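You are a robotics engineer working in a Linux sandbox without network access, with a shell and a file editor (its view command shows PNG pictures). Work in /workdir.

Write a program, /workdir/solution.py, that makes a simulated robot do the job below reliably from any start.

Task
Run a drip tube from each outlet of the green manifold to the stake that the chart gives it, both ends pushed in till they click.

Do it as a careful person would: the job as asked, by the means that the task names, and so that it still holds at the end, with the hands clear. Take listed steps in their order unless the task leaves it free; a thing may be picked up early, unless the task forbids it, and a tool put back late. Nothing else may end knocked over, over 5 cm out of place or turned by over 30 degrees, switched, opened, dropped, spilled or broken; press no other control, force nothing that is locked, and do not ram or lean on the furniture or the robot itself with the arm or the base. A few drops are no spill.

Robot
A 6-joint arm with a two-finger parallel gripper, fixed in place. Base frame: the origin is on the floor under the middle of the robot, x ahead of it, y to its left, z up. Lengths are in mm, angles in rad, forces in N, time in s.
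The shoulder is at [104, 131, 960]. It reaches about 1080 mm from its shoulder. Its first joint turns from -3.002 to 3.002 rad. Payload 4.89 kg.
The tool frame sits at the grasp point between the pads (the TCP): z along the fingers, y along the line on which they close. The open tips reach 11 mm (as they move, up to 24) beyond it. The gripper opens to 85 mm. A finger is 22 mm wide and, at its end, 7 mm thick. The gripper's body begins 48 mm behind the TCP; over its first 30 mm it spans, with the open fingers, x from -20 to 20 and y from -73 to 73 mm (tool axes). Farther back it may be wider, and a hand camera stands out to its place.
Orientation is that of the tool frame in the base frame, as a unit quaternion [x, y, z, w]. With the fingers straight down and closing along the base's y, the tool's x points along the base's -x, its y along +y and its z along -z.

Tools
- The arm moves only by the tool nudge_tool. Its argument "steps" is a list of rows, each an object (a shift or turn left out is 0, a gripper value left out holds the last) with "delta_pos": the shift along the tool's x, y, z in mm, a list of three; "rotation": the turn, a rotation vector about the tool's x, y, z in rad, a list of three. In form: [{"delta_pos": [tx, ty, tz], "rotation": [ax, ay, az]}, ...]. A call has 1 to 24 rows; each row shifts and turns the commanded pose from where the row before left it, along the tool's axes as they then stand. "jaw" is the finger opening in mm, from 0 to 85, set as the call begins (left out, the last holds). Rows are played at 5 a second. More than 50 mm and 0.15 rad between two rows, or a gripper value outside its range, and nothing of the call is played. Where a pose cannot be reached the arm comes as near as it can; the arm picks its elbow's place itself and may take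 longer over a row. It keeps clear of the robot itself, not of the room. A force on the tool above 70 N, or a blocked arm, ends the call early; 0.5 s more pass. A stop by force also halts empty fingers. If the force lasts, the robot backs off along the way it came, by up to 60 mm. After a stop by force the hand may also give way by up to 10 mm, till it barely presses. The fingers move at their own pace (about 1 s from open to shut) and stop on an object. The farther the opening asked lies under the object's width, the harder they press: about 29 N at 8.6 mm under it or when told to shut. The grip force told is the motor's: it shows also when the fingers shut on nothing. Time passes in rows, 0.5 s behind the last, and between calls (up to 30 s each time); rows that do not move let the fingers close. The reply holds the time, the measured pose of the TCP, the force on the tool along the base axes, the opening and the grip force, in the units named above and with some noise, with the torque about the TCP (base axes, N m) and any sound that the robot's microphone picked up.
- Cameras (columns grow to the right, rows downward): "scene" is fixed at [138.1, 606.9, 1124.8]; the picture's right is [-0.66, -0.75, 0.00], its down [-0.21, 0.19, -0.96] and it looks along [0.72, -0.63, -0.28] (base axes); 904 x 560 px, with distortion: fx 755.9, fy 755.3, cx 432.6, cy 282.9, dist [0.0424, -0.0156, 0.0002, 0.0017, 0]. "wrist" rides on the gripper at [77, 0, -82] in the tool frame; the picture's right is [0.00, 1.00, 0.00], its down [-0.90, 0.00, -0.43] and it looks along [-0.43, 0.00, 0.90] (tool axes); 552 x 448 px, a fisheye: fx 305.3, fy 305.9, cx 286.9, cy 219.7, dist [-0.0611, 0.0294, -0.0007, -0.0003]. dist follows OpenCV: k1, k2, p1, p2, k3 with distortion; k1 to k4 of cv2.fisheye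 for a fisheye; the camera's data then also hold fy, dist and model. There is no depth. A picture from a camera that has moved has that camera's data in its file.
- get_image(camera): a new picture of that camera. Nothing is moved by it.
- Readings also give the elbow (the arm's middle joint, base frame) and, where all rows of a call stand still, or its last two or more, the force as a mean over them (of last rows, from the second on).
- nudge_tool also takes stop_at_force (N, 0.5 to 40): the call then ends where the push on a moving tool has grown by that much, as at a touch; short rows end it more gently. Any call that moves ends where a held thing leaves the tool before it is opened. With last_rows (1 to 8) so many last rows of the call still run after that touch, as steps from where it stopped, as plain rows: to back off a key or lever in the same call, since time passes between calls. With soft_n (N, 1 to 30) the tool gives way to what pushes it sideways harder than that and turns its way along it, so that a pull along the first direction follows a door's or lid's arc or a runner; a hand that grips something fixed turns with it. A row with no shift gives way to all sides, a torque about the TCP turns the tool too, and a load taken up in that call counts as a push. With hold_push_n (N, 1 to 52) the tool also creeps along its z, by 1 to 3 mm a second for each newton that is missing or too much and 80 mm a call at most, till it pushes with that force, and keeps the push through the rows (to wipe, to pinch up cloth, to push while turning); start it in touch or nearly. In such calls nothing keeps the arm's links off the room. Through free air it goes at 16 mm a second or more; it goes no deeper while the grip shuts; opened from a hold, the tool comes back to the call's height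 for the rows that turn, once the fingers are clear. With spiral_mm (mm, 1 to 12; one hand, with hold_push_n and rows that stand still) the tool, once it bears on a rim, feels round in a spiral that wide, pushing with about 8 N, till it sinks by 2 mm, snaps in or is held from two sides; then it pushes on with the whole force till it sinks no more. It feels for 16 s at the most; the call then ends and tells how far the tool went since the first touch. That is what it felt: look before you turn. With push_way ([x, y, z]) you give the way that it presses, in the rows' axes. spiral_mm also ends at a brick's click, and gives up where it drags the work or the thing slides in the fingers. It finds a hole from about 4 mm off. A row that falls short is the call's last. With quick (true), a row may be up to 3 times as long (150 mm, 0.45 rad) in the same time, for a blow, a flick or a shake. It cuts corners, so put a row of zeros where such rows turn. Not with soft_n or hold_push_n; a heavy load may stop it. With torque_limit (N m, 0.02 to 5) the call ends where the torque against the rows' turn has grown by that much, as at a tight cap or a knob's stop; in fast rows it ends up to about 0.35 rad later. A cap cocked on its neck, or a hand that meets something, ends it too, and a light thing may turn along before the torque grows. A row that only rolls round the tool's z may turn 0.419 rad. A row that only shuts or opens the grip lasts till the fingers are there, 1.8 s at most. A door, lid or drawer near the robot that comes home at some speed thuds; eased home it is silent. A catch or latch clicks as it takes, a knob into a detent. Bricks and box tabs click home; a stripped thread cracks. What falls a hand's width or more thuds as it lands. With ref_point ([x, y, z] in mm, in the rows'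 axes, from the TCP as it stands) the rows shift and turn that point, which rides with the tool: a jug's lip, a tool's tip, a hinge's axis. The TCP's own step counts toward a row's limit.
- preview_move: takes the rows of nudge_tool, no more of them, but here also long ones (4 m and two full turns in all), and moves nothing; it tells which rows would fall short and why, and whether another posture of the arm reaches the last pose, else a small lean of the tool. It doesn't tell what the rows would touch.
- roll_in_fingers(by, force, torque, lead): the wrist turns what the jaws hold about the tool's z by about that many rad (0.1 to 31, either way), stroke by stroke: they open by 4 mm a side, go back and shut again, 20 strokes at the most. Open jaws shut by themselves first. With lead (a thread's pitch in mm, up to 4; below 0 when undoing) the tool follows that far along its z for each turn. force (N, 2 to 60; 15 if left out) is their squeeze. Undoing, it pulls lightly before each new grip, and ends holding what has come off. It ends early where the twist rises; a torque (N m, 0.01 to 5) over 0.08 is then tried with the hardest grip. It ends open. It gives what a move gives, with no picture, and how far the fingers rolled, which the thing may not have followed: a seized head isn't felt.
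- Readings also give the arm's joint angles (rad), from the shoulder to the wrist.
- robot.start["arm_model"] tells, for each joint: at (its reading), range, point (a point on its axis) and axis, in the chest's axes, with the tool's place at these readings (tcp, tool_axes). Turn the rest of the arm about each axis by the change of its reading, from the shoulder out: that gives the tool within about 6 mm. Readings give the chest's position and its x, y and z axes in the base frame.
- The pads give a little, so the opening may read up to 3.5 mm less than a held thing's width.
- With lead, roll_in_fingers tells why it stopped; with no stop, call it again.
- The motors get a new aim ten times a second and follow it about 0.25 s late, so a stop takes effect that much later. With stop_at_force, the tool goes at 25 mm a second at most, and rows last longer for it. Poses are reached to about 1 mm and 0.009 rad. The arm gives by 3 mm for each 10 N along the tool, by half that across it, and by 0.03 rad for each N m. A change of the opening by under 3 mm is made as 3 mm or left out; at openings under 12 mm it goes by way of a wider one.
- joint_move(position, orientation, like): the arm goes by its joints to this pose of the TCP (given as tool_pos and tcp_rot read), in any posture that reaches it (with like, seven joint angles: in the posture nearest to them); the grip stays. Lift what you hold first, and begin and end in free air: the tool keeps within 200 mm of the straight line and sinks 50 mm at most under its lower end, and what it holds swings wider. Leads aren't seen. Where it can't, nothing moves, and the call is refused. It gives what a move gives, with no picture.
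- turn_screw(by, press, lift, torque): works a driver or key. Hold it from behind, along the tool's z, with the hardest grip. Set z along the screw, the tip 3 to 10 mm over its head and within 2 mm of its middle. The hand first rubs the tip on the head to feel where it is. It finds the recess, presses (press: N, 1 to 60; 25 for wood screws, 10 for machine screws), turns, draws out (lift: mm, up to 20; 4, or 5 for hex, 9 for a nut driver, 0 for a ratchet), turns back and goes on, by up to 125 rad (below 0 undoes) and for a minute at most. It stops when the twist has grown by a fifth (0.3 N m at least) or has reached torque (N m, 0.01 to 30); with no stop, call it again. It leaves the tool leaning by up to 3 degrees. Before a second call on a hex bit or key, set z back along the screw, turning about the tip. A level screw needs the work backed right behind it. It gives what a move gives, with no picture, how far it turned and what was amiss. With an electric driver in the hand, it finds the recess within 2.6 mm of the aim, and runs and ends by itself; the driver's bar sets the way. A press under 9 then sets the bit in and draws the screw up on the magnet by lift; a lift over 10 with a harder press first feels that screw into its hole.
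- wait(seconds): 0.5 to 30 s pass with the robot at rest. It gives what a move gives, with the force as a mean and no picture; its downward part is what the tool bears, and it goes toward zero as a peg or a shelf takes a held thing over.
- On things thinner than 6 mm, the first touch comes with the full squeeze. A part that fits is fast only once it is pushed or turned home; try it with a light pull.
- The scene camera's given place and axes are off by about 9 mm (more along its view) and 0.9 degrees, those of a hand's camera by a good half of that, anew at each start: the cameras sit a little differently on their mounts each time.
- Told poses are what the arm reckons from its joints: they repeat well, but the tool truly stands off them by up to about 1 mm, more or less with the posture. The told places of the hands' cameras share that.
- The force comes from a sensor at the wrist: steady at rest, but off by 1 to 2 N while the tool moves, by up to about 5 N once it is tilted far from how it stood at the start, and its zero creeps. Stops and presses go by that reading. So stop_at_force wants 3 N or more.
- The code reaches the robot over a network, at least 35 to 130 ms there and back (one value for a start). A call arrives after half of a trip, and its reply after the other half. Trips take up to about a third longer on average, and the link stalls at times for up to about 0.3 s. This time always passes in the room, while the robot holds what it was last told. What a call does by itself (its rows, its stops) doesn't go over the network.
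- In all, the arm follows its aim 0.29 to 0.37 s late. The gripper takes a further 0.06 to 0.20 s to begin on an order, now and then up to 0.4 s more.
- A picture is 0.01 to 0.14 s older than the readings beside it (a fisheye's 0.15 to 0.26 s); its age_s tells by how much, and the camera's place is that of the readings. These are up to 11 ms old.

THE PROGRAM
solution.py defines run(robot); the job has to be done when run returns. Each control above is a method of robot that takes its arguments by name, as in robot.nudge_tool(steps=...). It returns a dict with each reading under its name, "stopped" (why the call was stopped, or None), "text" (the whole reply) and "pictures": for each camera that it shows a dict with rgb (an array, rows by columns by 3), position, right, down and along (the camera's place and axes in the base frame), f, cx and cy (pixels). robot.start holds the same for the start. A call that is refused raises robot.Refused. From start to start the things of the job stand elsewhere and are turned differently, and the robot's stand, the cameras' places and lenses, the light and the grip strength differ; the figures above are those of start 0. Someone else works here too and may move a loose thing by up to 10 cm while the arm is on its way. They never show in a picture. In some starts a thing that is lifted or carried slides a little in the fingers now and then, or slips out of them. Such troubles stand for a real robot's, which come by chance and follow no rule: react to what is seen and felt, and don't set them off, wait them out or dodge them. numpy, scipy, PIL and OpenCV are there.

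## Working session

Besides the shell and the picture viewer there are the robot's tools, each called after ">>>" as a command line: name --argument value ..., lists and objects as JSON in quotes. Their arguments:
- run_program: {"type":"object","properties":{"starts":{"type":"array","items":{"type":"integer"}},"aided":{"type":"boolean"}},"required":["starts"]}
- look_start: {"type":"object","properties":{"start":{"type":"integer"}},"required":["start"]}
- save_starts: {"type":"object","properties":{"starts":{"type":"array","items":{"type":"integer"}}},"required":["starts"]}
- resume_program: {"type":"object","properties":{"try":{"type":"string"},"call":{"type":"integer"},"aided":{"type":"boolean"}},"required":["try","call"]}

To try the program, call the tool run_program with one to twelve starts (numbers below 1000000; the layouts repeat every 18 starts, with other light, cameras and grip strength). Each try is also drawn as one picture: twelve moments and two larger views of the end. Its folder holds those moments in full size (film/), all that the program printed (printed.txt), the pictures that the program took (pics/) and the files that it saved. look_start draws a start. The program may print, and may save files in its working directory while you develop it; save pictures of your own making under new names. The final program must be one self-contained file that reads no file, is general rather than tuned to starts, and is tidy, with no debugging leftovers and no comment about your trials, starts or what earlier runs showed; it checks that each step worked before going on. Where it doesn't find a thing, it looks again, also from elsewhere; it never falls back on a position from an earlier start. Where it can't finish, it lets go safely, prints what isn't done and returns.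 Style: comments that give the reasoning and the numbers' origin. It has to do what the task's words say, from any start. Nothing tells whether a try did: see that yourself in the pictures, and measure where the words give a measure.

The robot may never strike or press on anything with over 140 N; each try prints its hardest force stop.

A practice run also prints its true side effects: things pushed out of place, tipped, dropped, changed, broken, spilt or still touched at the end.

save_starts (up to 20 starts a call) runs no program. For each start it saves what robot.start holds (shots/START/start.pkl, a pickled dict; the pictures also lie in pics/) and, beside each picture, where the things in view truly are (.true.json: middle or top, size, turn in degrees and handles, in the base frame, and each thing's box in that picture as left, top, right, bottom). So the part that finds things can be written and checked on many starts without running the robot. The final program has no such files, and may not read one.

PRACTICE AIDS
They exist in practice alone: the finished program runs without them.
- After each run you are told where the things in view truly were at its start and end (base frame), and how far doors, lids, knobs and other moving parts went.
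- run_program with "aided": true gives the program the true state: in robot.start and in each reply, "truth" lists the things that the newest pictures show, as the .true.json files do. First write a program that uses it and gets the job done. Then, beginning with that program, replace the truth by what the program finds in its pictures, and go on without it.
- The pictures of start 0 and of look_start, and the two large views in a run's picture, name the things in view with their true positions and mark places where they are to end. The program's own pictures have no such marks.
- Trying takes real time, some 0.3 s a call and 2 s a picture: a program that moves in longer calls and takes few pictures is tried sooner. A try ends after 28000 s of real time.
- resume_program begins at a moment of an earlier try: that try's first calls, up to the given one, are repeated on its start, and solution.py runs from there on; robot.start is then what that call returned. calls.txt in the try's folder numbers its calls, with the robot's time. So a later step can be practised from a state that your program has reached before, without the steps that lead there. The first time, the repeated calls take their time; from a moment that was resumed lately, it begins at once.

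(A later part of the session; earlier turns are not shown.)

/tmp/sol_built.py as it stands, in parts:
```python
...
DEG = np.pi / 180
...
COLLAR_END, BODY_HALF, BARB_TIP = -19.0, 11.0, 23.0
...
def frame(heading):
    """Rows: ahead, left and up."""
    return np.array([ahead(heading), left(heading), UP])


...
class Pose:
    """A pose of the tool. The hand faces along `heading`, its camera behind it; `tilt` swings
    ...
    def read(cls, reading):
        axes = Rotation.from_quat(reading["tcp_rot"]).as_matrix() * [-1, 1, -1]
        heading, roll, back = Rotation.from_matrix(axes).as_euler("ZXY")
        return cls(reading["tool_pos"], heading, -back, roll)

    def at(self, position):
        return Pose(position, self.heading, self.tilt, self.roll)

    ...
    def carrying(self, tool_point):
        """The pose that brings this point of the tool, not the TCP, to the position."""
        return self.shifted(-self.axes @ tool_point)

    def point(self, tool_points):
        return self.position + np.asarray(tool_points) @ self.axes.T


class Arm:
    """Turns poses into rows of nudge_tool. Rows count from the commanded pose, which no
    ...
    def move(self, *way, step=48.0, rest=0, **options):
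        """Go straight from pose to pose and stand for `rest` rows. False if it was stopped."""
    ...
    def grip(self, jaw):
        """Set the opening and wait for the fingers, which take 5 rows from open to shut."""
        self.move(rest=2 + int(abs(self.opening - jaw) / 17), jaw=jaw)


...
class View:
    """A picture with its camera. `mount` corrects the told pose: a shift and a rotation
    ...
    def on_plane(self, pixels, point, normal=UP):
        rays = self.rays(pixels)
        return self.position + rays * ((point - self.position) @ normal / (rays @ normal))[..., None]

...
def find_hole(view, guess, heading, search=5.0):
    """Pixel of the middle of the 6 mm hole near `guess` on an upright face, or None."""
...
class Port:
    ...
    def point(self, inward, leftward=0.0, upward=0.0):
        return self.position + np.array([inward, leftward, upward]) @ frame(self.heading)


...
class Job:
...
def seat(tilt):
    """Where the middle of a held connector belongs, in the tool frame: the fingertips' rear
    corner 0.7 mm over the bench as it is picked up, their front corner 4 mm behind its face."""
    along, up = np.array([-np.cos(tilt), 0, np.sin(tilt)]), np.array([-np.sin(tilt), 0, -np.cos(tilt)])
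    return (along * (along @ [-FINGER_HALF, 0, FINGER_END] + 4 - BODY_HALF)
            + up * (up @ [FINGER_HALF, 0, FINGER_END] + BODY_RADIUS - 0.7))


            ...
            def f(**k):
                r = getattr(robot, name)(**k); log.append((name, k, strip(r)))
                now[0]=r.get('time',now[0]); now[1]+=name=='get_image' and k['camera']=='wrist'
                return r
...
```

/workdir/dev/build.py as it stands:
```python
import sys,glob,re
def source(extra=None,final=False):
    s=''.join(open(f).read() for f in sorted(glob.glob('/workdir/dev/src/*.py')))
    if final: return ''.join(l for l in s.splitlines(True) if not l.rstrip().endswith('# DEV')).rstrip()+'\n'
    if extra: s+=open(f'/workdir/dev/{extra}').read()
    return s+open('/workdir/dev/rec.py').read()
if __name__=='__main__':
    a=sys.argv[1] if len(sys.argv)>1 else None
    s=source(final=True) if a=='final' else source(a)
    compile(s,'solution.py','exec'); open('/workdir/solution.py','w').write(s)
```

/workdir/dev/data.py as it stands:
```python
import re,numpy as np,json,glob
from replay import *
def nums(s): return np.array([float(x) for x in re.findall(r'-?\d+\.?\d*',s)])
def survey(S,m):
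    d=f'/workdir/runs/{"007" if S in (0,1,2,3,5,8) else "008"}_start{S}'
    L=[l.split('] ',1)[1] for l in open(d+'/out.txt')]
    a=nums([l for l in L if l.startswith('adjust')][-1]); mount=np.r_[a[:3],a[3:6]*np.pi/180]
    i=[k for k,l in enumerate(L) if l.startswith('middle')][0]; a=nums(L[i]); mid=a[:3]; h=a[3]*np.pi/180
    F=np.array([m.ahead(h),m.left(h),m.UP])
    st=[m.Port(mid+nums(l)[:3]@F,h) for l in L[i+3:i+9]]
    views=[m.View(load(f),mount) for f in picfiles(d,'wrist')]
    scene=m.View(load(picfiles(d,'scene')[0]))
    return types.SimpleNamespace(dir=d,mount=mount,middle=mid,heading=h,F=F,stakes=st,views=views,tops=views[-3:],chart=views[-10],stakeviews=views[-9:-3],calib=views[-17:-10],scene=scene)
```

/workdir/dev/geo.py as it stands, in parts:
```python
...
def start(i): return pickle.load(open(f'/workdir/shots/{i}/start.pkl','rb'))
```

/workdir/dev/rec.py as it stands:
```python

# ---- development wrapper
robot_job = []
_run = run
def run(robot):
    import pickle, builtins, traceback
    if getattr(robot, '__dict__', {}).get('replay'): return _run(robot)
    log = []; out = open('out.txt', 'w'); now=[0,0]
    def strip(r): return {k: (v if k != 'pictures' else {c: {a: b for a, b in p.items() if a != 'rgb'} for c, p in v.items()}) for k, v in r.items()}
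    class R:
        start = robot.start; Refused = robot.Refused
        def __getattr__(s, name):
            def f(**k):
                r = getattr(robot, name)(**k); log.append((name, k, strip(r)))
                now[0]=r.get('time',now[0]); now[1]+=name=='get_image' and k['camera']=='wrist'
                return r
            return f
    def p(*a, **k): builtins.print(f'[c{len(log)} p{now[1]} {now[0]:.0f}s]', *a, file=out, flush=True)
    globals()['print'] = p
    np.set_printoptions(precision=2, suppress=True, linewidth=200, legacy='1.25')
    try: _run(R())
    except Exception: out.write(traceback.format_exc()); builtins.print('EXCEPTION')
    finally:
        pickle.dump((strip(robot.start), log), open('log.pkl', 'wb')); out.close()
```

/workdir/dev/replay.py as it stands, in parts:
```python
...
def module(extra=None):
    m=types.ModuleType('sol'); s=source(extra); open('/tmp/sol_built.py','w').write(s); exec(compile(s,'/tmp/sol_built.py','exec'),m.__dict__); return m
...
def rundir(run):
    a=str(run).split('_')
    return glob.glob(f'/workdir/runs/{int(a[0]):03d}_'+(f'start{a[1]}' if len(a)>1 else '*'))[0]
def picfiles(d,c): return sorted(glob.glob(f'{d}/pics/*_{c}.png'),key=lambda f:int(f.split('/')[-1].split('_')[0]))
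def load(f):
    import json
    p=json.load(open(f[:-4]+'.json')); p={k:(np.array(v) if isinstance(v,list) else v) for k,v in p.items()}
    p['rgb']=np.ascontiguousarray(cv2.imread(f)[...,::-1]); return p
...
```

View /tmp/o.png

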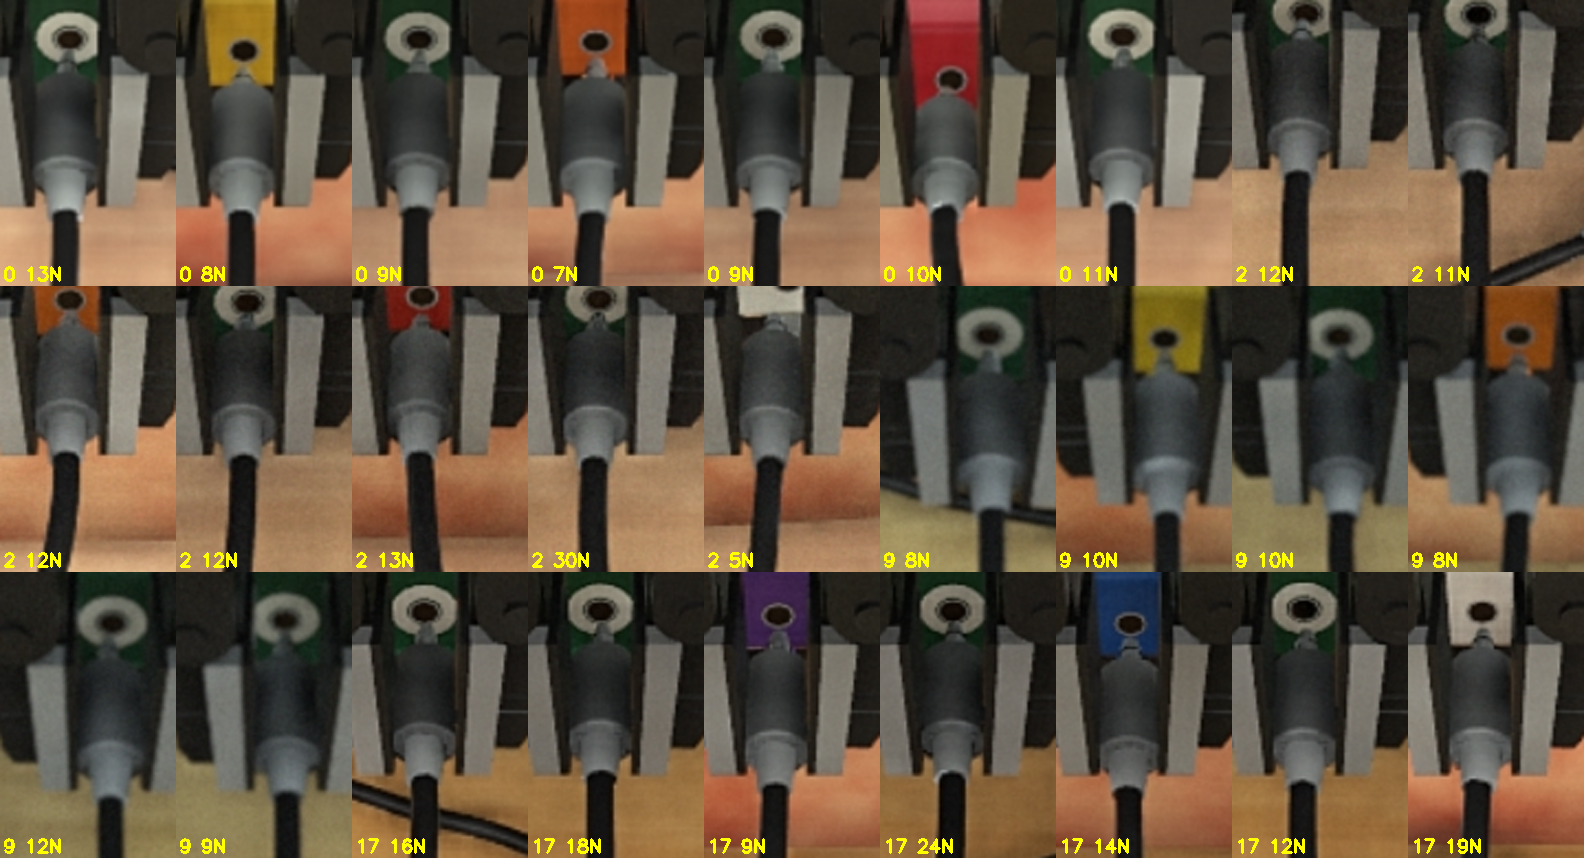

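```bash
cd /workdir/dev; sed -n '388,394p' ../runs/011_start2/calls.txt | cut -c1-150; sed -n '303,309p' ../runs/011_start17/calls.txt | cut -c1-150
cat > exp_probe.py <<'EOF'
def run(robot):
    import pickle
    if 'arm_model' not in robot.start:
        print('no model'); robot.start['arm_model']=pickle.load(open('/workdir/runs/011_start2/log.pkl','rb'))[0]['arm_model']
    arm=Arm(robot); p0=arm.aim; F=frame(p0.heading)
    tip=seat(p0.tilt)+BARB_TIP*np.array([-np.cos(p0.tilt),0,np.sin(p0.tilt)])+[0,0,.8]
    hole=p0.point(tip)+7*F[0]
    def probe(name,dy=0,dz=0,pitch=0,yaw=0,roll=0):
        def pose(d): return Pose(hole+np.array([d,dy,dz])@F,p0.heading+yaw*DEG,p0.tilt+pitch*DEG,roll*DEG).carrying(tip)
        arm.move(pose(-7),rest=3); z=arm.force; t0=np.array(arm.reading['wrist_torque']); o=''
        for d in (3,6,8,9):
            arm.move(pose(d),step=2,rest=3); e=F@(arm.pose.point(tip)-hole); f=F@(arm.force-z)
            o+=f' {e[0]:.1f}:{-f[0]:.1f}'
        print(name,o,e[1:].round(1),f[1:].round(1),(F@(arm.reading['wrist_torque']-t0)).round(2),arm.heard)
        arm.move(pose(-7),step=4)
    probe('base')
    for dz in (-1,1,2): probe(f'dz{dz}',dz=dz)
    for dy in (-1,1): probe(f'dy{dy}',dy=dy)
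    for a in (-2,2,4): probe(f'pitch{a}',pitch=a)
    for a in (-2,2): probe(f'yaw{a}',yaw=a)
    for a in (-20,-10,10,20): probe(f'roll{a}',roll=a)
    probe('base')
    for dy in ((-36,-72) if p0.heading<0 else (36,72)): probe(f'hole{dy}',dy=dy)
EOF
python3 build.py exp_probe.py
```

```text
388 673.7 s get_image
389 675.9 s nudge_tool
390 675.9 s get_image
391 679.2 s nudge_tool
392 679.3 s get_image
393 682.4 s nudge_tool
394 683.2 s nudge_tool
303 555.9 s get_image
304 558.0 s nudge_tool
305 558.1 s get_image
306 561.4 s nudge_tool
307 561.5 s get_image
308 565.0 s nudge_tool
309 565.9 s nudge_tool
```

>>> resume_program --try "011_start2" --call 391

```text
start 2: the program ran to its end; ended at 862 s after 108 calls; force stops 0; side effects: dl tube2 a is still touched; picture: runs/012_start2/film.png
truly, at the start (base frame, mm): drip tube middle [643.0, -141.0, 735.0]; tube connector middle [624.0, 87.0, 737.0], turned -172.0 degrees; tube connector middle [675.0, -370.0, 737.0], turned 2.0 degrees; drip tube middle [631.0, -57.0, 734.0]; tube connector middle [574.0, 162.0, 737.0], turned -170.0 degrees; tube connector middle [619.0, -283.0, 737.0], turned 147.0 degrees; drip tube middle [729.0, -147.0, 735.0]; tube connector middle [668.0, 73.0, 737.0], turned -141.0 degrees; tube connector middle [738.0, -374.0, 737.0], turned -4.0 degrees; drip tube middle [715.0, 21.0, 734.0]; tube connector middle [721.0, 252.0, 737.0], turned 35.0 degrees; tube connector middle [710.0, -210.0, 737.0], turned 82.0 degrees; drip tube middle [741.0, -35.0, 736.0]; tube connector middle [768.0, 193.0, 737.0], turned 172.0 degrees; tube connector middle [761.0, -261.0, 737.0], turned 13.0 degrees; drip tube middle [761.0, 50.0, 735.0]
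truly, at the end (base frame, mm): drip tube middle [731.0, -258.0, 767.0]; tube connector middle [816.0, -384.0, 832.0], turned 90.0 degrees; tube connector middle [835.0, -130.0, 770.0], turned 91.0 degrees; drip tube middle [747.0, 159.0, 787.0]; tube connector middle [842.0, 296.0, 832.0], turned -80.0 degrees; tube connector middle [846.0, 14.0, 770.0], turned -117.0 degrees; drip tube middle [608.0, -145.0, 733.0]; tube connector middle [819.0, -92.0, 770.0], turned 59.0 degrees; tube connector middle [455.0, -215.0, 608.0], turned -154.0 degrees; drip tube middle [718.0, -73.0, 751.0]; tube connector middle [705.0, -287.0, 738.0], turned 136.0 degrees; tube connector middle [848.0, 50.0, 770.0], turned -113.0 degrees; drip tube middle [747.0, -36.0, 734.0]; tube connector middle [768.0, 194.0, 737.0], turned 157.0 degrees; tube connector middle [759.0, -265.0, 737.0], turned 24.0 degrees; drip tube middle [760.0, 53.0, 735.0]
```

```bash
cd /workdir; cat runs/012_*/out.txt
```

```text
[c5 p0 688s] base  2.2:2.9 3.4:9.8 5.8:9.5 5.8:12.2 [-0.3 -0.2] [1.5 3.1] [0.01 0.1  0.02] 
[c11 p0 698s] dz-1  2.2:4.7 3.5:10.1 5.7:10.8 5.8:12.4 [-0.1 -0.3] [-0.5  5.1] [-0.06 -0.12 -0.02] 
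[c17 p0 708s] dz1  2.2:3.4 3.1:9.3 5.6:8.8 5.6:9.9 [-0.2 -0.2] [-1.5  1.2] [0.06 0.24 0.  ] 
[c23 p0 718s] dz2  2.2:3.7 3.4:9.6 3.9:11.7 6.0:12.0 [-0.1  0.1] [-0.7 -1. ] [-0.01  0.2   0.  ] 
[c29 p0 728s] dy-1  2.1:3.4 3.4:10.6 5.6:10.2 5.7:12.6 [-0.2  0. ] [1.6 2.7] [ 0.02 -0.03  0.03] 
[c35 p0 738s] dy1  2.1:4.0 3.4:10.7 5.8:10.3 5.9:13.8 [-0.1  0.1] [-1.9  3.1] [-0.08  0.09 -0.07] 
[c41 p0 748s] pitch-2  2.3:4.6 3.4:9.8 5.6:9.3 6.0:11.6 [0.  0.1] [-1.6  2.5] [-0.04  0.26 -0.06] 
[c47 p0 758s] pitch2  2.3:4.3 3.6:10.3 5.9:9.9 5.9:12.0 [-0.1 -0.2] [-0.3  3.4] [-0.03  0.09 -0.01] 
[c53 p0 768s] pitch4  2.1:3.9 3.6:11.5 4.2:15.8 5.5:14.9 [-0.1  0. ] [-0.3  4.4] [-0.03  0.09 -0.01] 
[c59 p0 779s] yaw-2  2.3:3.2 3.8:10.1 5.5:8.8 6.0:12.0 [-0.2 -0.3] [-1.6  3.4] [-0.14  0.19 -0.07] 
[c65 p0 789s] yaw2  2.1:4.7 3.3:10.5 5.8:10.2 5.9:11.6 [-0.  -0.3] [-1.2  3.3] [-0.01  0.03 -0.03] 
[c71 p0 799s] roll-20  2.3:4.3 3.3:10.1 5.8:9.6 5.9:10.8 [-0.4 -0.4] [-0.4  1.8] [-0.01  0.13 -0.08] 
[c77 p0 809s] roll-10  2.3:5.2 3.5:10.5 5.6:9.2 5.7:11.1 [-0.2 -0.4] [-1.7  1.8] [ 0.01  0.11 -0.05] 
[c83 p0 820s] roll10  2.3:3.7 3.4:9.4 4.4:11.6 5.9:9.9 [-0.1 -0.4] [-1.6  2. ] [0.07 0.1  0.01] 
[c89 p0 830s] roll20  2.3:2.9 3.3:8.9 5.7:9.1 5.7:10.9 [-0.1 -0.4] [-2.4  1.8] [0.19 0.19 0.07] 
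[c95 p0 840s] base  2.0:2.8 3.4:10.0 5.5:9.6 5.6:11.0 [ 0.  -0.5] [-0.5  2.9] [0.02 0.06 0.  ] 
[c101 p0 850s] hole-36  2.3:3.3 3.8:9.1 5.9:9.1 6.0:10.6 [-35.9  -0.4] [-1.   2.8] [ 0.02  0.19 -0.03] 
[c107 p0 860s] hole-72  2.6:2.8 3.9:9.5 6.1:9.5 6.2:11.6 [-72.2  -0.7] [-0.9  2.6] [ 0.06  0.02 -0.01] 
```

```bash
cd /workdir/dev; cat > exp_probe.py <<'EOF'
def run(robot):
    arm=Arm(robot); p0=arm.aim; F=frame(p0.heading)
    tip=seat(p0.tilt)+BARB_TIP*np.array([-np.cos(p0.tilt),0,np.sin(p0.tilt)])+[0,0,.8]
    hole=p0.point(tip)+7*F[0]
    def pose(d,dy=0,dz=0.5,pitch=0,yaw=0,roll=0): return Pose(hole+np.array([d,dy,dz])@F,p0.heading+yaw*DEG,p0.tilt+pitch*DEG,roll*DEG).carrying(tip)
    arm.move(pose(-7),rest=3); z=arm.force; t0=np.array(arm.reading['wrist_torque'])
    def go(name,*way,**k):
        arm.move(*way,**k); print(name,(F@(arm.pose.point(tip)-hole)).round(1),(F@(arm.force-z)).round(1),(F@(arm.reading['wrist_torque']-t0)).round(2),arm.opening,arm.heard)
    for name,k,a in (('still','dy',0),('yaw','yaw',3),('pitch','pitch',3),('roll','roll',12)):
        go('push',pose(8),step=2)
        for d in (8.5,9,9.5,10,10):
            go(name,pose(d,**{k:a}),pose(d,**{k:-a}),pose(d,**{k:a}),pose(d,**{k:-a}),pose(d),step=20)
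        if (F@(arm.pose.point(tip)-hole))[0]>8.5: break
        go('out',pose(-7),step=4)
    for d in range(11,18):
        go('on',pose(d,roll=12),pose(d,roll=-12),pose(d))
        if arm.heard: break
    robot.get_image(camera='wrist')
    for d in range(12,-2,-2): go('pull',pose(d))
EOF
python3 build.py exp_probe.py
```

```text
(no output)
```

>>> resume_program --try "011_start2" --call 391

```text
start 2: the program ran to its end; ended at 760 s after 44 calls; force stops 0; side effects: dl tube2 a is still touched; picture: runs/013_start2/film.png
truly, at the start (base frame, mm): drip tube middle [643.0, -141.0, 735.0]; tube connector middle [624.0, 87.0, 737.0], turned -172.0 degrees; tube connector middle [675.0, -370.0, 737.0], turned 2.0 degrees; drip tube middle [631.0, -57.0, 734.0]; tube connector middle [574.0, 162.0, 737.0], turned -170.0 degrees; tube connector middle [619.0, -283.0, 737.0], turned 147.0 degrees; drip tube middle [729.0, -147.0, 735.0]; tube connector middle [668.0, 73.0, 737.0], turned -141.0 degrees; tube connector middle [738.0, -374.0, 737.0], turned -4.0 degrees; drip tube middle [715.0, 21.0, 734.0]; tube connector middle [721.0, 252.0, 737.0], turned 35.0 degrees; tube connector middle [710.0, -210.0, 737.0], turned 82.0 degrees; drip tube middle [741.0, -35.0, 736.0]; tube connector middle [768.0, 193.0, 737.0], turned 172.0 degrees; tube connector middle [761.0, -261.0, 737.0], turned 13.0 degrees; drip tube middle [761.0, 50.0, 735.0]
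truly, at the end (base frame, mm): drip tube middle [731.0, -258.0, 767.0]; tube connector middle [816.0, -384.0, 832.0], turned 91.0 degrees; tube connector middle [835.0, -130.0, 770.0], turned 90.0 degrees; drip tube middle [747.0, 159.0, 789.0]; tube connector middle [842.0, 296.0, 832.0], turned -81.0 degrees; tube connector middle [846.0, 14.0, 770.0], turned -116.0 degrees; drip tube middle [656.0, -133.0, 744.0]; tube connector middle [828.0, -22.0, 772.0], turned -146.0 degrees; tube connector middle [555.0, -332.0, 737.0], turned 162.0 degrees; drip tube middle [718.0, -73.0, 752.0]; tube connector middle [707.0, -287.0, 738.0], turned 140.0 degrees; tube connector middle [848.0, 50.0, 770.0], turned -114.0 degrees; drip tube middle [747.0, -36.0, 734.0]; tube connector middle [768.0, 194.0, 737.0], turned 157.0 degrees; tube connector middle [759.0, -265.0, 737.0], turned 24.0 degrees; drip tube middle [760.0, 53.0, 735.0]
```

```bash
cd /workdir; cat runs/013_*/out.txt
```

```text
[c2 p0 683s] push [ 5.1 -0.1 -0.5] [-9.2  1.2  1.4] [-0.02  0.14 -0.01] 12.9 
[c3 p0 685s] still [ 5.6 -0.1 -0.4] [-8.1  1.2  1.7] [-0.01  0.1  -0.01] 12.9 
[c4 p0 686s] still [ 5.5 -0.  -0.4] [-9.9 -0.1  0.7] [-0.07  0.23 -0.04] 12.9 
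[c5 p0 688s] still [ 5.6 -0.  -0.4] [-11.1   1.5   0.9] [-0.05  0.22  0.  ] 12.9 
[c6 p0 690s] still [ 6.  -0.  -0.4] [-12.9   1.    1.5] [-0.03  0.21 -0.01] 12.9 
[c7 p0 691s] still [ 6.  -0.  -0.5] [-12.8   1.    1.4] [-0.02  0.21  0.  ] 12.9 
[c8 p0 693s] out [-6.9 -0.3  0.8] [0.1 0.8 0.2] [-0.08  0.03 -0.03] 12.9 
[c9 p0 695s] push [ 5.5 -0.1 -0.1] [-9.3 -0.   0.5] [ 0.01  0.11 -0.01] 12.9 
[c10 p0 697s] yaw [ 6.  -0.2 -0.2] [-8.5  0.4  0.4] [ 0.06  0.13 -0.02] 12.9 
[c11 p0 699s] yaw [ 6.4 -0.1 -0.2] [-8.1  1.4  0.6] [-0.05  0.17 -0.02] 12.9 
[c12 p0 700s] yaw [ 6.5 -0.2 -0.1] [-11.6   1.3   0.8] [-0.01  0.17 -0.01] 12.9 
[c13 p0 702s] yaw [ 6.7 -0.1 -0.2] [-11.    0.5   1.2] [-0.01  0.22 -0.03] 12.9 
[c14 p0 704s] yaw [ 6.9 -0.1 -0.2] [-11.3   0.5   0.5] [-0.05  0.14 -0.06] 12.9 
[c15 p0 705s] out [-6.4 -0.5  1.4] [0.4 0.7 0.4] [-0.08  0.08 -0.03] 12.9 
[c16 p0 708s] push [ 4.3 -0.3 -0.1] [-11.4   0.6   2.9] [-0.01  0.16  0.  ] 12.9 
[c17 p0 709s] pitch [ 6.2 -0.3 -0.1] [-8.4  0.1  1.3] [-0.01  0.08 -0.02] 12.9 
[c18 p0 711s] pitch [ 6.5 -0.3 -0.2] [-8.3  1.   2. ] [-0.08  0.15 -0.02] 12.9 
[c19 p0 712s] pitch [ 6.6 -0.3 -0.2] [-8.6  0.2  2.3] [ 0.01  0.16 -0.02] 12.9 
[c20 p0 714s] pitch [ 7.2 -0.1 -0.2] [-9.1  0.4  3. ] [-0.01  0.11 -0.02] 12.9 
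[c21 p0 716s] pitch [ 7.3 -0.2 -0.2] [-9.   0.6  3.2] [-0.04  0.1  -0.03] 12.9 
[c22 p0 718s] out [-6.9 -0.1 -0.7] [0.6 0.7 0. ] [-0.06  0.11 -0.03] 12.9 
[c23 p0 720s] push [ 4.3 -0.1 -0.2] [-11.8   0.8   2.8] [-0.01  0.12 -0.01] 12.9 
[c24 p0 723s] roll [ 7.4 -0.2 -1. ] [-3.2  1.6 -0.5] [-0.05  0.13  0.  ] 12.9 
[c25 p0 726s] roll [ 7.6 -0.3 -1. ] [-5.4  1.3 -1.3] [-0.03  0.13 -0.01] 12.9 
[c26 p0 730s] roll [ 7.8 -0.3 -0.9] [-6.9  1.9 -1.8] [-0.04  0.15  0.  ] 12.9 
[c27 p0 733s] roll [ 7.9 -0.3 -1. ] [-7.3  1.8 -1.8] [-0.1   0.29  0.  ] 12.9 
[c28 p0 736s] roll [ 8.1 -0.3 -1. ] [-7.3  1.5 -1.3] [-0.04  0.32 -0.01] 12.9 
[c29 p0 738s] out [-5.8 -0.6  0.5] [ 0.3  0.  -0.4] [ 0.04  0.05 -0.02] 12.9 
[c30 p0 740s] on [ 7.8 -0.3 -1. ] [-10.8   2.1  -1.5] [0.03 0.26 0.03] 12.9 
[c31 p0 742s] on [ 8.3 -0.3 -1.1] [-13.4   2.5  -1. ] [-0.04  0.29  0.03] 12.9 
[c32 p0 744s] on [11.1 -0.2 -0.8] [-7.1  2.3 -3.6] [0.02 0.24 0.03] 12.9 
[c33 p0 746s] on [11.3 -0.2 -0.7] [-10.4   2.   -2.4] [0.07 0.35 0.04] 12.9 
[c34 p0 748s] on [11.5 -0.2 -0.8] [-13.7   2.1  -1.4] [0.02 0.36 0.02] 12.9 
[c35 p0 750s] on [11.4 -0.2 -0.8] [-15.4   3.4  -0.8] [-0.07  0.35  0.03] 12.9 
[c36 p0 752s] on [12.2 -0.2 -0.5] [-18.7   3.7  -0.1] [-0.07  0.34  0.08] 12.9 
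[c38 p1 753s] pull [12.2 -0.2 -0.5] [-1.5  3.2 -4.1] [-0.02  0.08  0.01] 12.9 
[c39 p1 754s] pull [12.3 -0.2 -0.4] [ 4.8  5.1 -4.8] [-0.    0.01  0.05] 12.9 
[c40 p1 755s] pull [12.3 -0.2 -0.4] [ 9.9  4.3 -5.3] [-0.03 -0.04  0.05] 12.9 
[c41 p1 756s] pull [12.2 -0.2 -0.3] [17.2  3.7 -6.6] [ 0.01 -0.19  0.05] 12.9 
[c42 p1 757s] pull [12.1 -0.1 -0.7] [22.9  5.6 -7.9] [ 0.04 -0.26  0.09] 12.9 
[c43 p1 759s] pull [ 2.6 -1.3  1.1] [ 0.4  0.4 -0.9] [-0.04  0.07 -0.03] 12.9 
[c44 p1 760s] pull [ 0.3 -1.1  0.2] [ 0.4  0.3 -0.7] [-0.02  0.08 -0.02] 12.9 
```

```bash
cd /workdir/dev; cat > /tmp/t5.py <<'EOF'
import sys,time; sys.path.insert(0,'/workdir/dev')
from data import *
for R in ('13_2','11_2','11_17'):
    st,log=pickle.load(open(rundir(R)+'/log.pkl','rb'))
    print(R,[(i+1,n[:3],r.get('heard')) for i,(n,a,r) in enumerate(log) if 'heard' in r or 'heard' in r['text']])
print([r for n,a,r in log if n=='get_image'][0]['text'])
a=cv2.imread(picfiles(rundir('13_2'),'wrist')[-1])[::-1,::-1][40:240,180:350]
fs=picfiles(rundir('11_2'),'wrist')
ims=[a]+[cv2.imread(fs[k])[::-1,::-1][110:310,180:350] for k in (63,87,117,129)]
cv2.imwrite('/tmp/o.png',cv2.resize(np.hstack(ims),None,fx=2.2,fy=2.2,interpolation=cv2.INTER_CUBIC))
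EOF
python3 /tmp/t5.py
```

```text
13_2 []
11_2 [(75, 'nud', 'snap'), (154, 'nud', 'snap'), (250, 'nud', 'snap'), (331, 'nud', 'thud'), (404, 'nud', 'snap')]
11_17 [(73, 'nud', 'snap'), (227, 'nud', 'snap'), (268, 'nud', 'snap'), (317, 'nud', 'snap'), (357, 'nud', 'snap'), (403, 'nud', 'snap'), (449, 'nud', 'snap')]
taken
```

View /tmp/o.png

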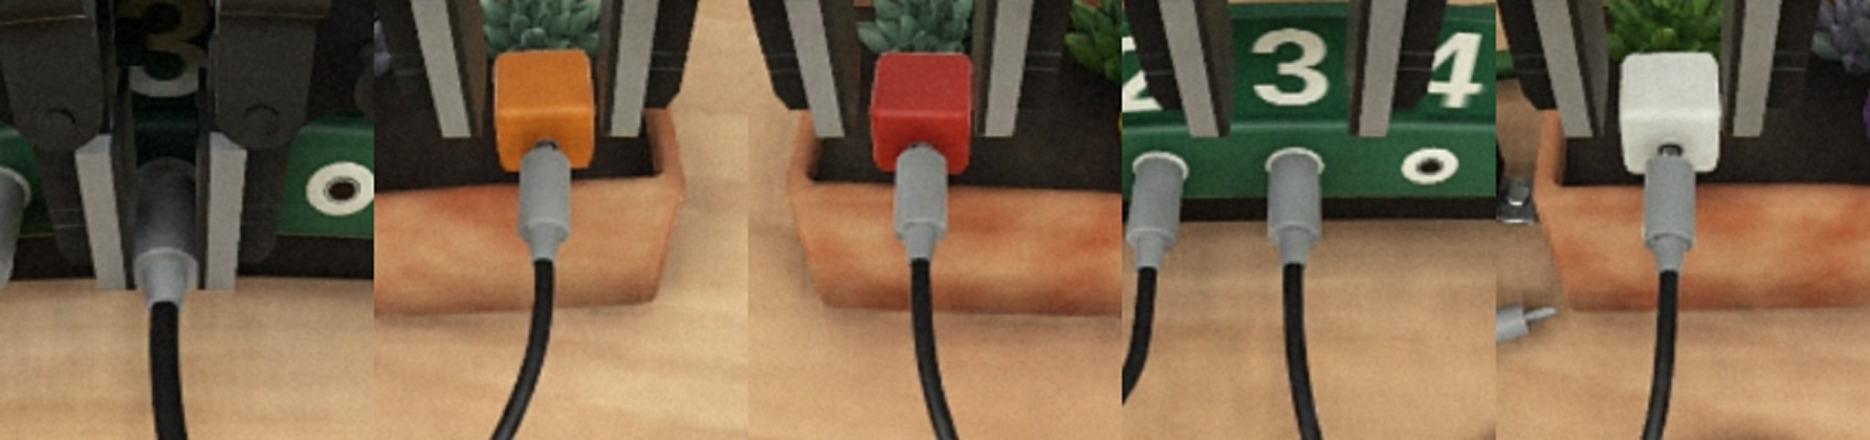

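```bash
cd /workdir/dev; sed -n '280,286p' ../runs/011_start2/calls.txt; grep adjust ../runs/011_start2/out.txt | tail -1
cat > exp_probe.py <<'EOF'
def run(robot):
    arm=Arm(robot); p0=arm.aim; F=frame(p0.heading)
    tip=seat(p0.tilt)+BARB_TIP*np.array([-np.cos(p0.tilt),0,np.sin(p0.tilt)])+[0,0,.8]
    hole=p0.point(tip)+7*F[0]
    def pose(d,dy=0,dz=-0.3,pitch=0,yaw=0,roll=0): return Pose(hole+np.array([d,dy,dz])@F,p0.heading+yaw*DEG,p0.tilt+pitch*DEG,roll*DEG).carrying(tip)
    arm.move(pose(-7),rest=5); z=arm.force; t0=np.array(arm.reading['wrist_torque']); robot.get_image(camera='wrist')
    def go(name,*way,**k):
        arm.move(*way,rest=3,**k); robot.get_image(camera='wrist'); print(name,(F@(arm.pose.point(tip)-hole)).round(1),(F@(arm.force-z)).round(1),(F@(arm.reading['wrist_torque']-t0)).round(2),arm.opening,arm.heard)
    for d in (2,4,6,8,10,12): go(f'push{d}',pose(d),step=2)
    for d in range(11,22):
        go(f'on{d}',pose(d,roll=12),pose(d,roll=-12),pose(d))
        if arm.heard: break
    go('relax',arm.aim.at(arm.pose.position))
    arm.grip(22); go('open',arm.aim)
EOF
python3 build.py exp_probe.py
```

```text
280 485.0 s get_image
281 487.1 s nudge_tool
282 487.1 s get_image
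283 490.4 s nudge_tool
284 490.5 s get_image
285 493.6 s nudge_tool
286 494.4 s nudge_tool
[c32 p16 53s] adjust [-2.83 -8.61  0.93] [-0.53  0.07  0.15] [8, 4, 7, 8, 7, 4, 6, 4, 5, 3, 2, 4, 3, 5, 2] 0.57 0.12
```

>>> resume_program --try "011_start2" --call 283

```text
start 2: the program ran to its end; ended at 537 s after 41 calls; force stops 0; side effects: none; picture: runs/014_start2/film.png
truly, at the start (base frame, mm): drip tube middle [643.0, -141.0, 735.0]; tube connector middle [624.0, 87.0, 737.0], turned -172.0 degrees; tube connector middle [675.0, -370.0, 737.0], turned 2.0 degrees; drip tube middle [631.0, -57.0, 734.0]; tube connector middle [574.0, 162.0, 737.0], turned -170.0 degrees; tube connector middle [619.0, -283.0, 737.0], turned 147.0 degrees; drip tube middle [729.0, -147.0, 735.0]; tube connector middle [668.0, 73.0, 737.0], turned -141.0 degrees; tube connector middle [738.0, -374.0, 737.0], turned -4.0 degrees; drip tube middle [715.0, 21.0, 734.0]; tube connector middle [721.0, 252.0, 737.0], turned 35.0 degrees; tube connector middle [710.0, -210.0, 737.0], turned 82.0 degrees; drip tube middle [741.0, -35.0, 736.0]; tube connector middle [768.0, 193.0, 737.0], turned 172.0 degrees; tube connector middle [761.0, -261.0, 737.0], turned 13.0 degrees; drip tube middle [761.0, 50.0, 735.0]
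truly, at the end (base frame, mm): drip tube middle [728.0, -257.0, 773.0]; tube connector middle [816.0, -384.0, 832.0], turned 92.0 degrees; tube connector middle [835.0, -130.0, 770.0], turned 90.0 degrees; drip tube middle [746.0, 159.0, 778.0]; tube connector middle [839.0, 295.0, 833.0], turned -100.0 degrees; tube connector middle [846.0, 14.0, 770.0], turned -115.0 degrees; drip tube middle [737.0, -145.0, 734.0]; tube connector middle [725.0, 85.0, 737.0], turned 22.0 degrees; tube connector middle [737.0, -375.0, 737.0], turned 6.0 degrees; drip tube middle [691.0, 185.0, 742.0]; tube connector middle [849.0, 50.0, 770.0], turned 121.0 degrees; drip tube middle [744.0, -36.0, 735.0]; tube connector middle [769.0, 193.0, 737.0], turned 171.0 degrees; tube connector middle [760.0, -263.0, 737.0], turned 12.0 degrees; drip tube middle [759.0, 53.0, 735.0]; tube connector middle [765.0, 279.0, 737.0], turned -22.0 degrees
```

```bash
cd /workdir/dev; cat ../runs/014_*/out.txt; cat > /tmp/t6.py <<'EOF'
import sys,time; sys.path.insert(0,'/workdir/dev')
from data import *
m=module('exp_lay.py')
L=open(rundir('11_2')+'/out.txt').read().splitlines()
a=nums([l for l in L if 'adjust' in l][-1].split('adjust')[1]); mount=np.r_[a[:3],np.radians(a[3:6])]
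h=np.radians(-4.37); mid=np.array([851.41,-40.42,730.6]); S=mid+np.array([[-25.6,260.9,101.8],[-19,189.3,102.1]])@m.frame(h)
ims=[]
for k,f in enumerate(picfiles(rundir('14_2'),'wrist')):
    v=m.View(load(f),mount); o=[]
    for s in S:
        px=m.find_hole(v,s,np.radians(1.1),12); o.append(None if px is None else (v.on_plane(px,s)-s)[:2].round(1))
    print(k,o); ims.append(v.rgb[::-1,::-1,::-1][70:200,215:315])
while len(ims)%7: ims.append(ims[0]*0)
cv2.imwrite('/tmp/o.png',cv2.resize(np.vstack([np.hstack(ims[i:i+7]) for i in range(0,len(ims),7)]),None,fx=2.4,fy=2.4,interpolation=cv2.INTER_CUBIC))
EOF
python3 /tmp/t6.py
```

```text
[c4 p2 495s] push2 [ 2.6 -0.3  0.7] [-0.6  1.2  1. ] [-0.09 -0.12  0.01] 12.9 
[c6 p3 496s] push4 [ 3.3 -0.   0.6] [-3.2  0.1  2.8] [-0.09 -0.1  -0.03] 12.9 
[c8 p4 498s] push6 [ 4.4 -0.   0.6] [-6.3 -0.8  3.7] [-0.13 -0.09 -0.05] 12.9 
[c10 p5 500s] push8 [6.4 0.1 0.5] [-7.7 -0.6  3.6] [-0.12 -0.05 -0.04] 12.9 
[c12 p6 501s] push10 [7.1 0.  0.5] [-11.1  -0.8   4.5] [-0.12  0.   -0.06] 12.9 
[c14 p7 502s] push12 [8.6 0.6 0.7] [-12.2  -0.5   5. ] [-0.12  0.02 -0.05] 12.9 
[c16 p8 505s] on11 [9.3 0.7 0.3] [-7.2  1.2  2.3] [-0.1   0.    0.01] 12.9 
[c18 p9 508s] on12 [9.6 0.7 0.3] [-6.7  1.6  2.2] [-0.03  0.    0.02] 12.9 
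[c20 p10 511s] on13 [10.3  0.8  0.4] [-8.9  2.   2.8] [-0.11  0.13  0.01] 12.9 
[c22 p11 514s] on14 [13.2  1.   0. ] [-2.2  4.3 -0.2] [-0.04  0.02  0.07] 12.9 
[c24 p12 516s] on15 [13.   1.   0.1] [-7.   3.6 -0.3] [-0.09  0.13  0.04] 12.9 
[c26 p13 519s] on16 [13.7  1.   0. ] [-7.3  2.9 -0.2] [0.   0.09 0.02] 12.9 
[c28 p14 522s] on17 [14.8  1.3 -0.2] [-7.6  3.8 -0.6] [-0.04  0.08  0.02] 12.9 
[c30 p15 524s] on18 [15.8  1.6 -0.3] [-7.5  3.9  0.1] [-0.05  0.05 -0.02] 12.9 
[c32 p16 527s] on19 [16.2  1.2 -0.1] [-9.   3.5  0.2] [-0.07  0.15  0.01] 12.9 
[c34 p17 530s] on20 [17.9  1.  -0.3] [-6.8  4.2  0.5] [-0.07  0.08  0.06] 12.9 
[c36 p18 533s] on21 [18.5  1.2 -0. ] [-7.1  5.2 -1.1] [-0.03  0.11  0.06] 12.9 snap
[c38 p19 534s] relax [18.6  1.2 -0. ] [ 0.5  3.8 -2.7] [-0.02  0.03  0.03] 12.9 snap
[c41 p20 537s] open [18.7  0.4  2. ] [-0.3  0.1 -0.3] [ 0.01 -0.05 -0.02] 22.6 snap
0 [array([-0.1,  0. ]), array([-0.3,  0.5])]
1 [array([-0.1, -0.1]), array([-0.2,  0.2])]
2 [array([ 0. , -0.3]), array([-0.2, -0.1])]
3 [array([ 0.1, -0.3]), array([-0. , -0.1])]
4 [array([-0.2, -0.2]), array([-0.3,  0.1])]
5 [array([-0.2, -0.1]), array([-0.3,  0.2])]
6 [array([0.7, 0.5]), array([0.1, 0.7])]
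7 [array([1.2, 0.3]), array([0.6, 0.4])]
8 [array([0.6, 0.5]), array([0. , 0.8])]
9 [array([0.7, 0.7]), array([0.1, 1.1])]
10 [array([1.4, 1.1]), array([0.5, 1.2])]
11 [array([1.6, 0.9]), array([0.7, 1.1])]
12 [array([1.4, 1.1]), array([0.4, 1.4])]
13 [array([1.9, 1.2]), array([0.9, 1.4])]
14 [array([2.1, 1.5]), array([0.8, 2. ])]
15 [array([2.5, 0.8]), array([1.1, 1.1])]
16 [array([3. , 0.8]), array([1.4, 1.2])]
17 [array([3.4, 1. ]), array([1.6, 1.4])]
18 [array([3.4, 1.3]), array([1.6, 1.6])]
19 [array([3.1, 1.3]), array([1.4, 1.6])]
```

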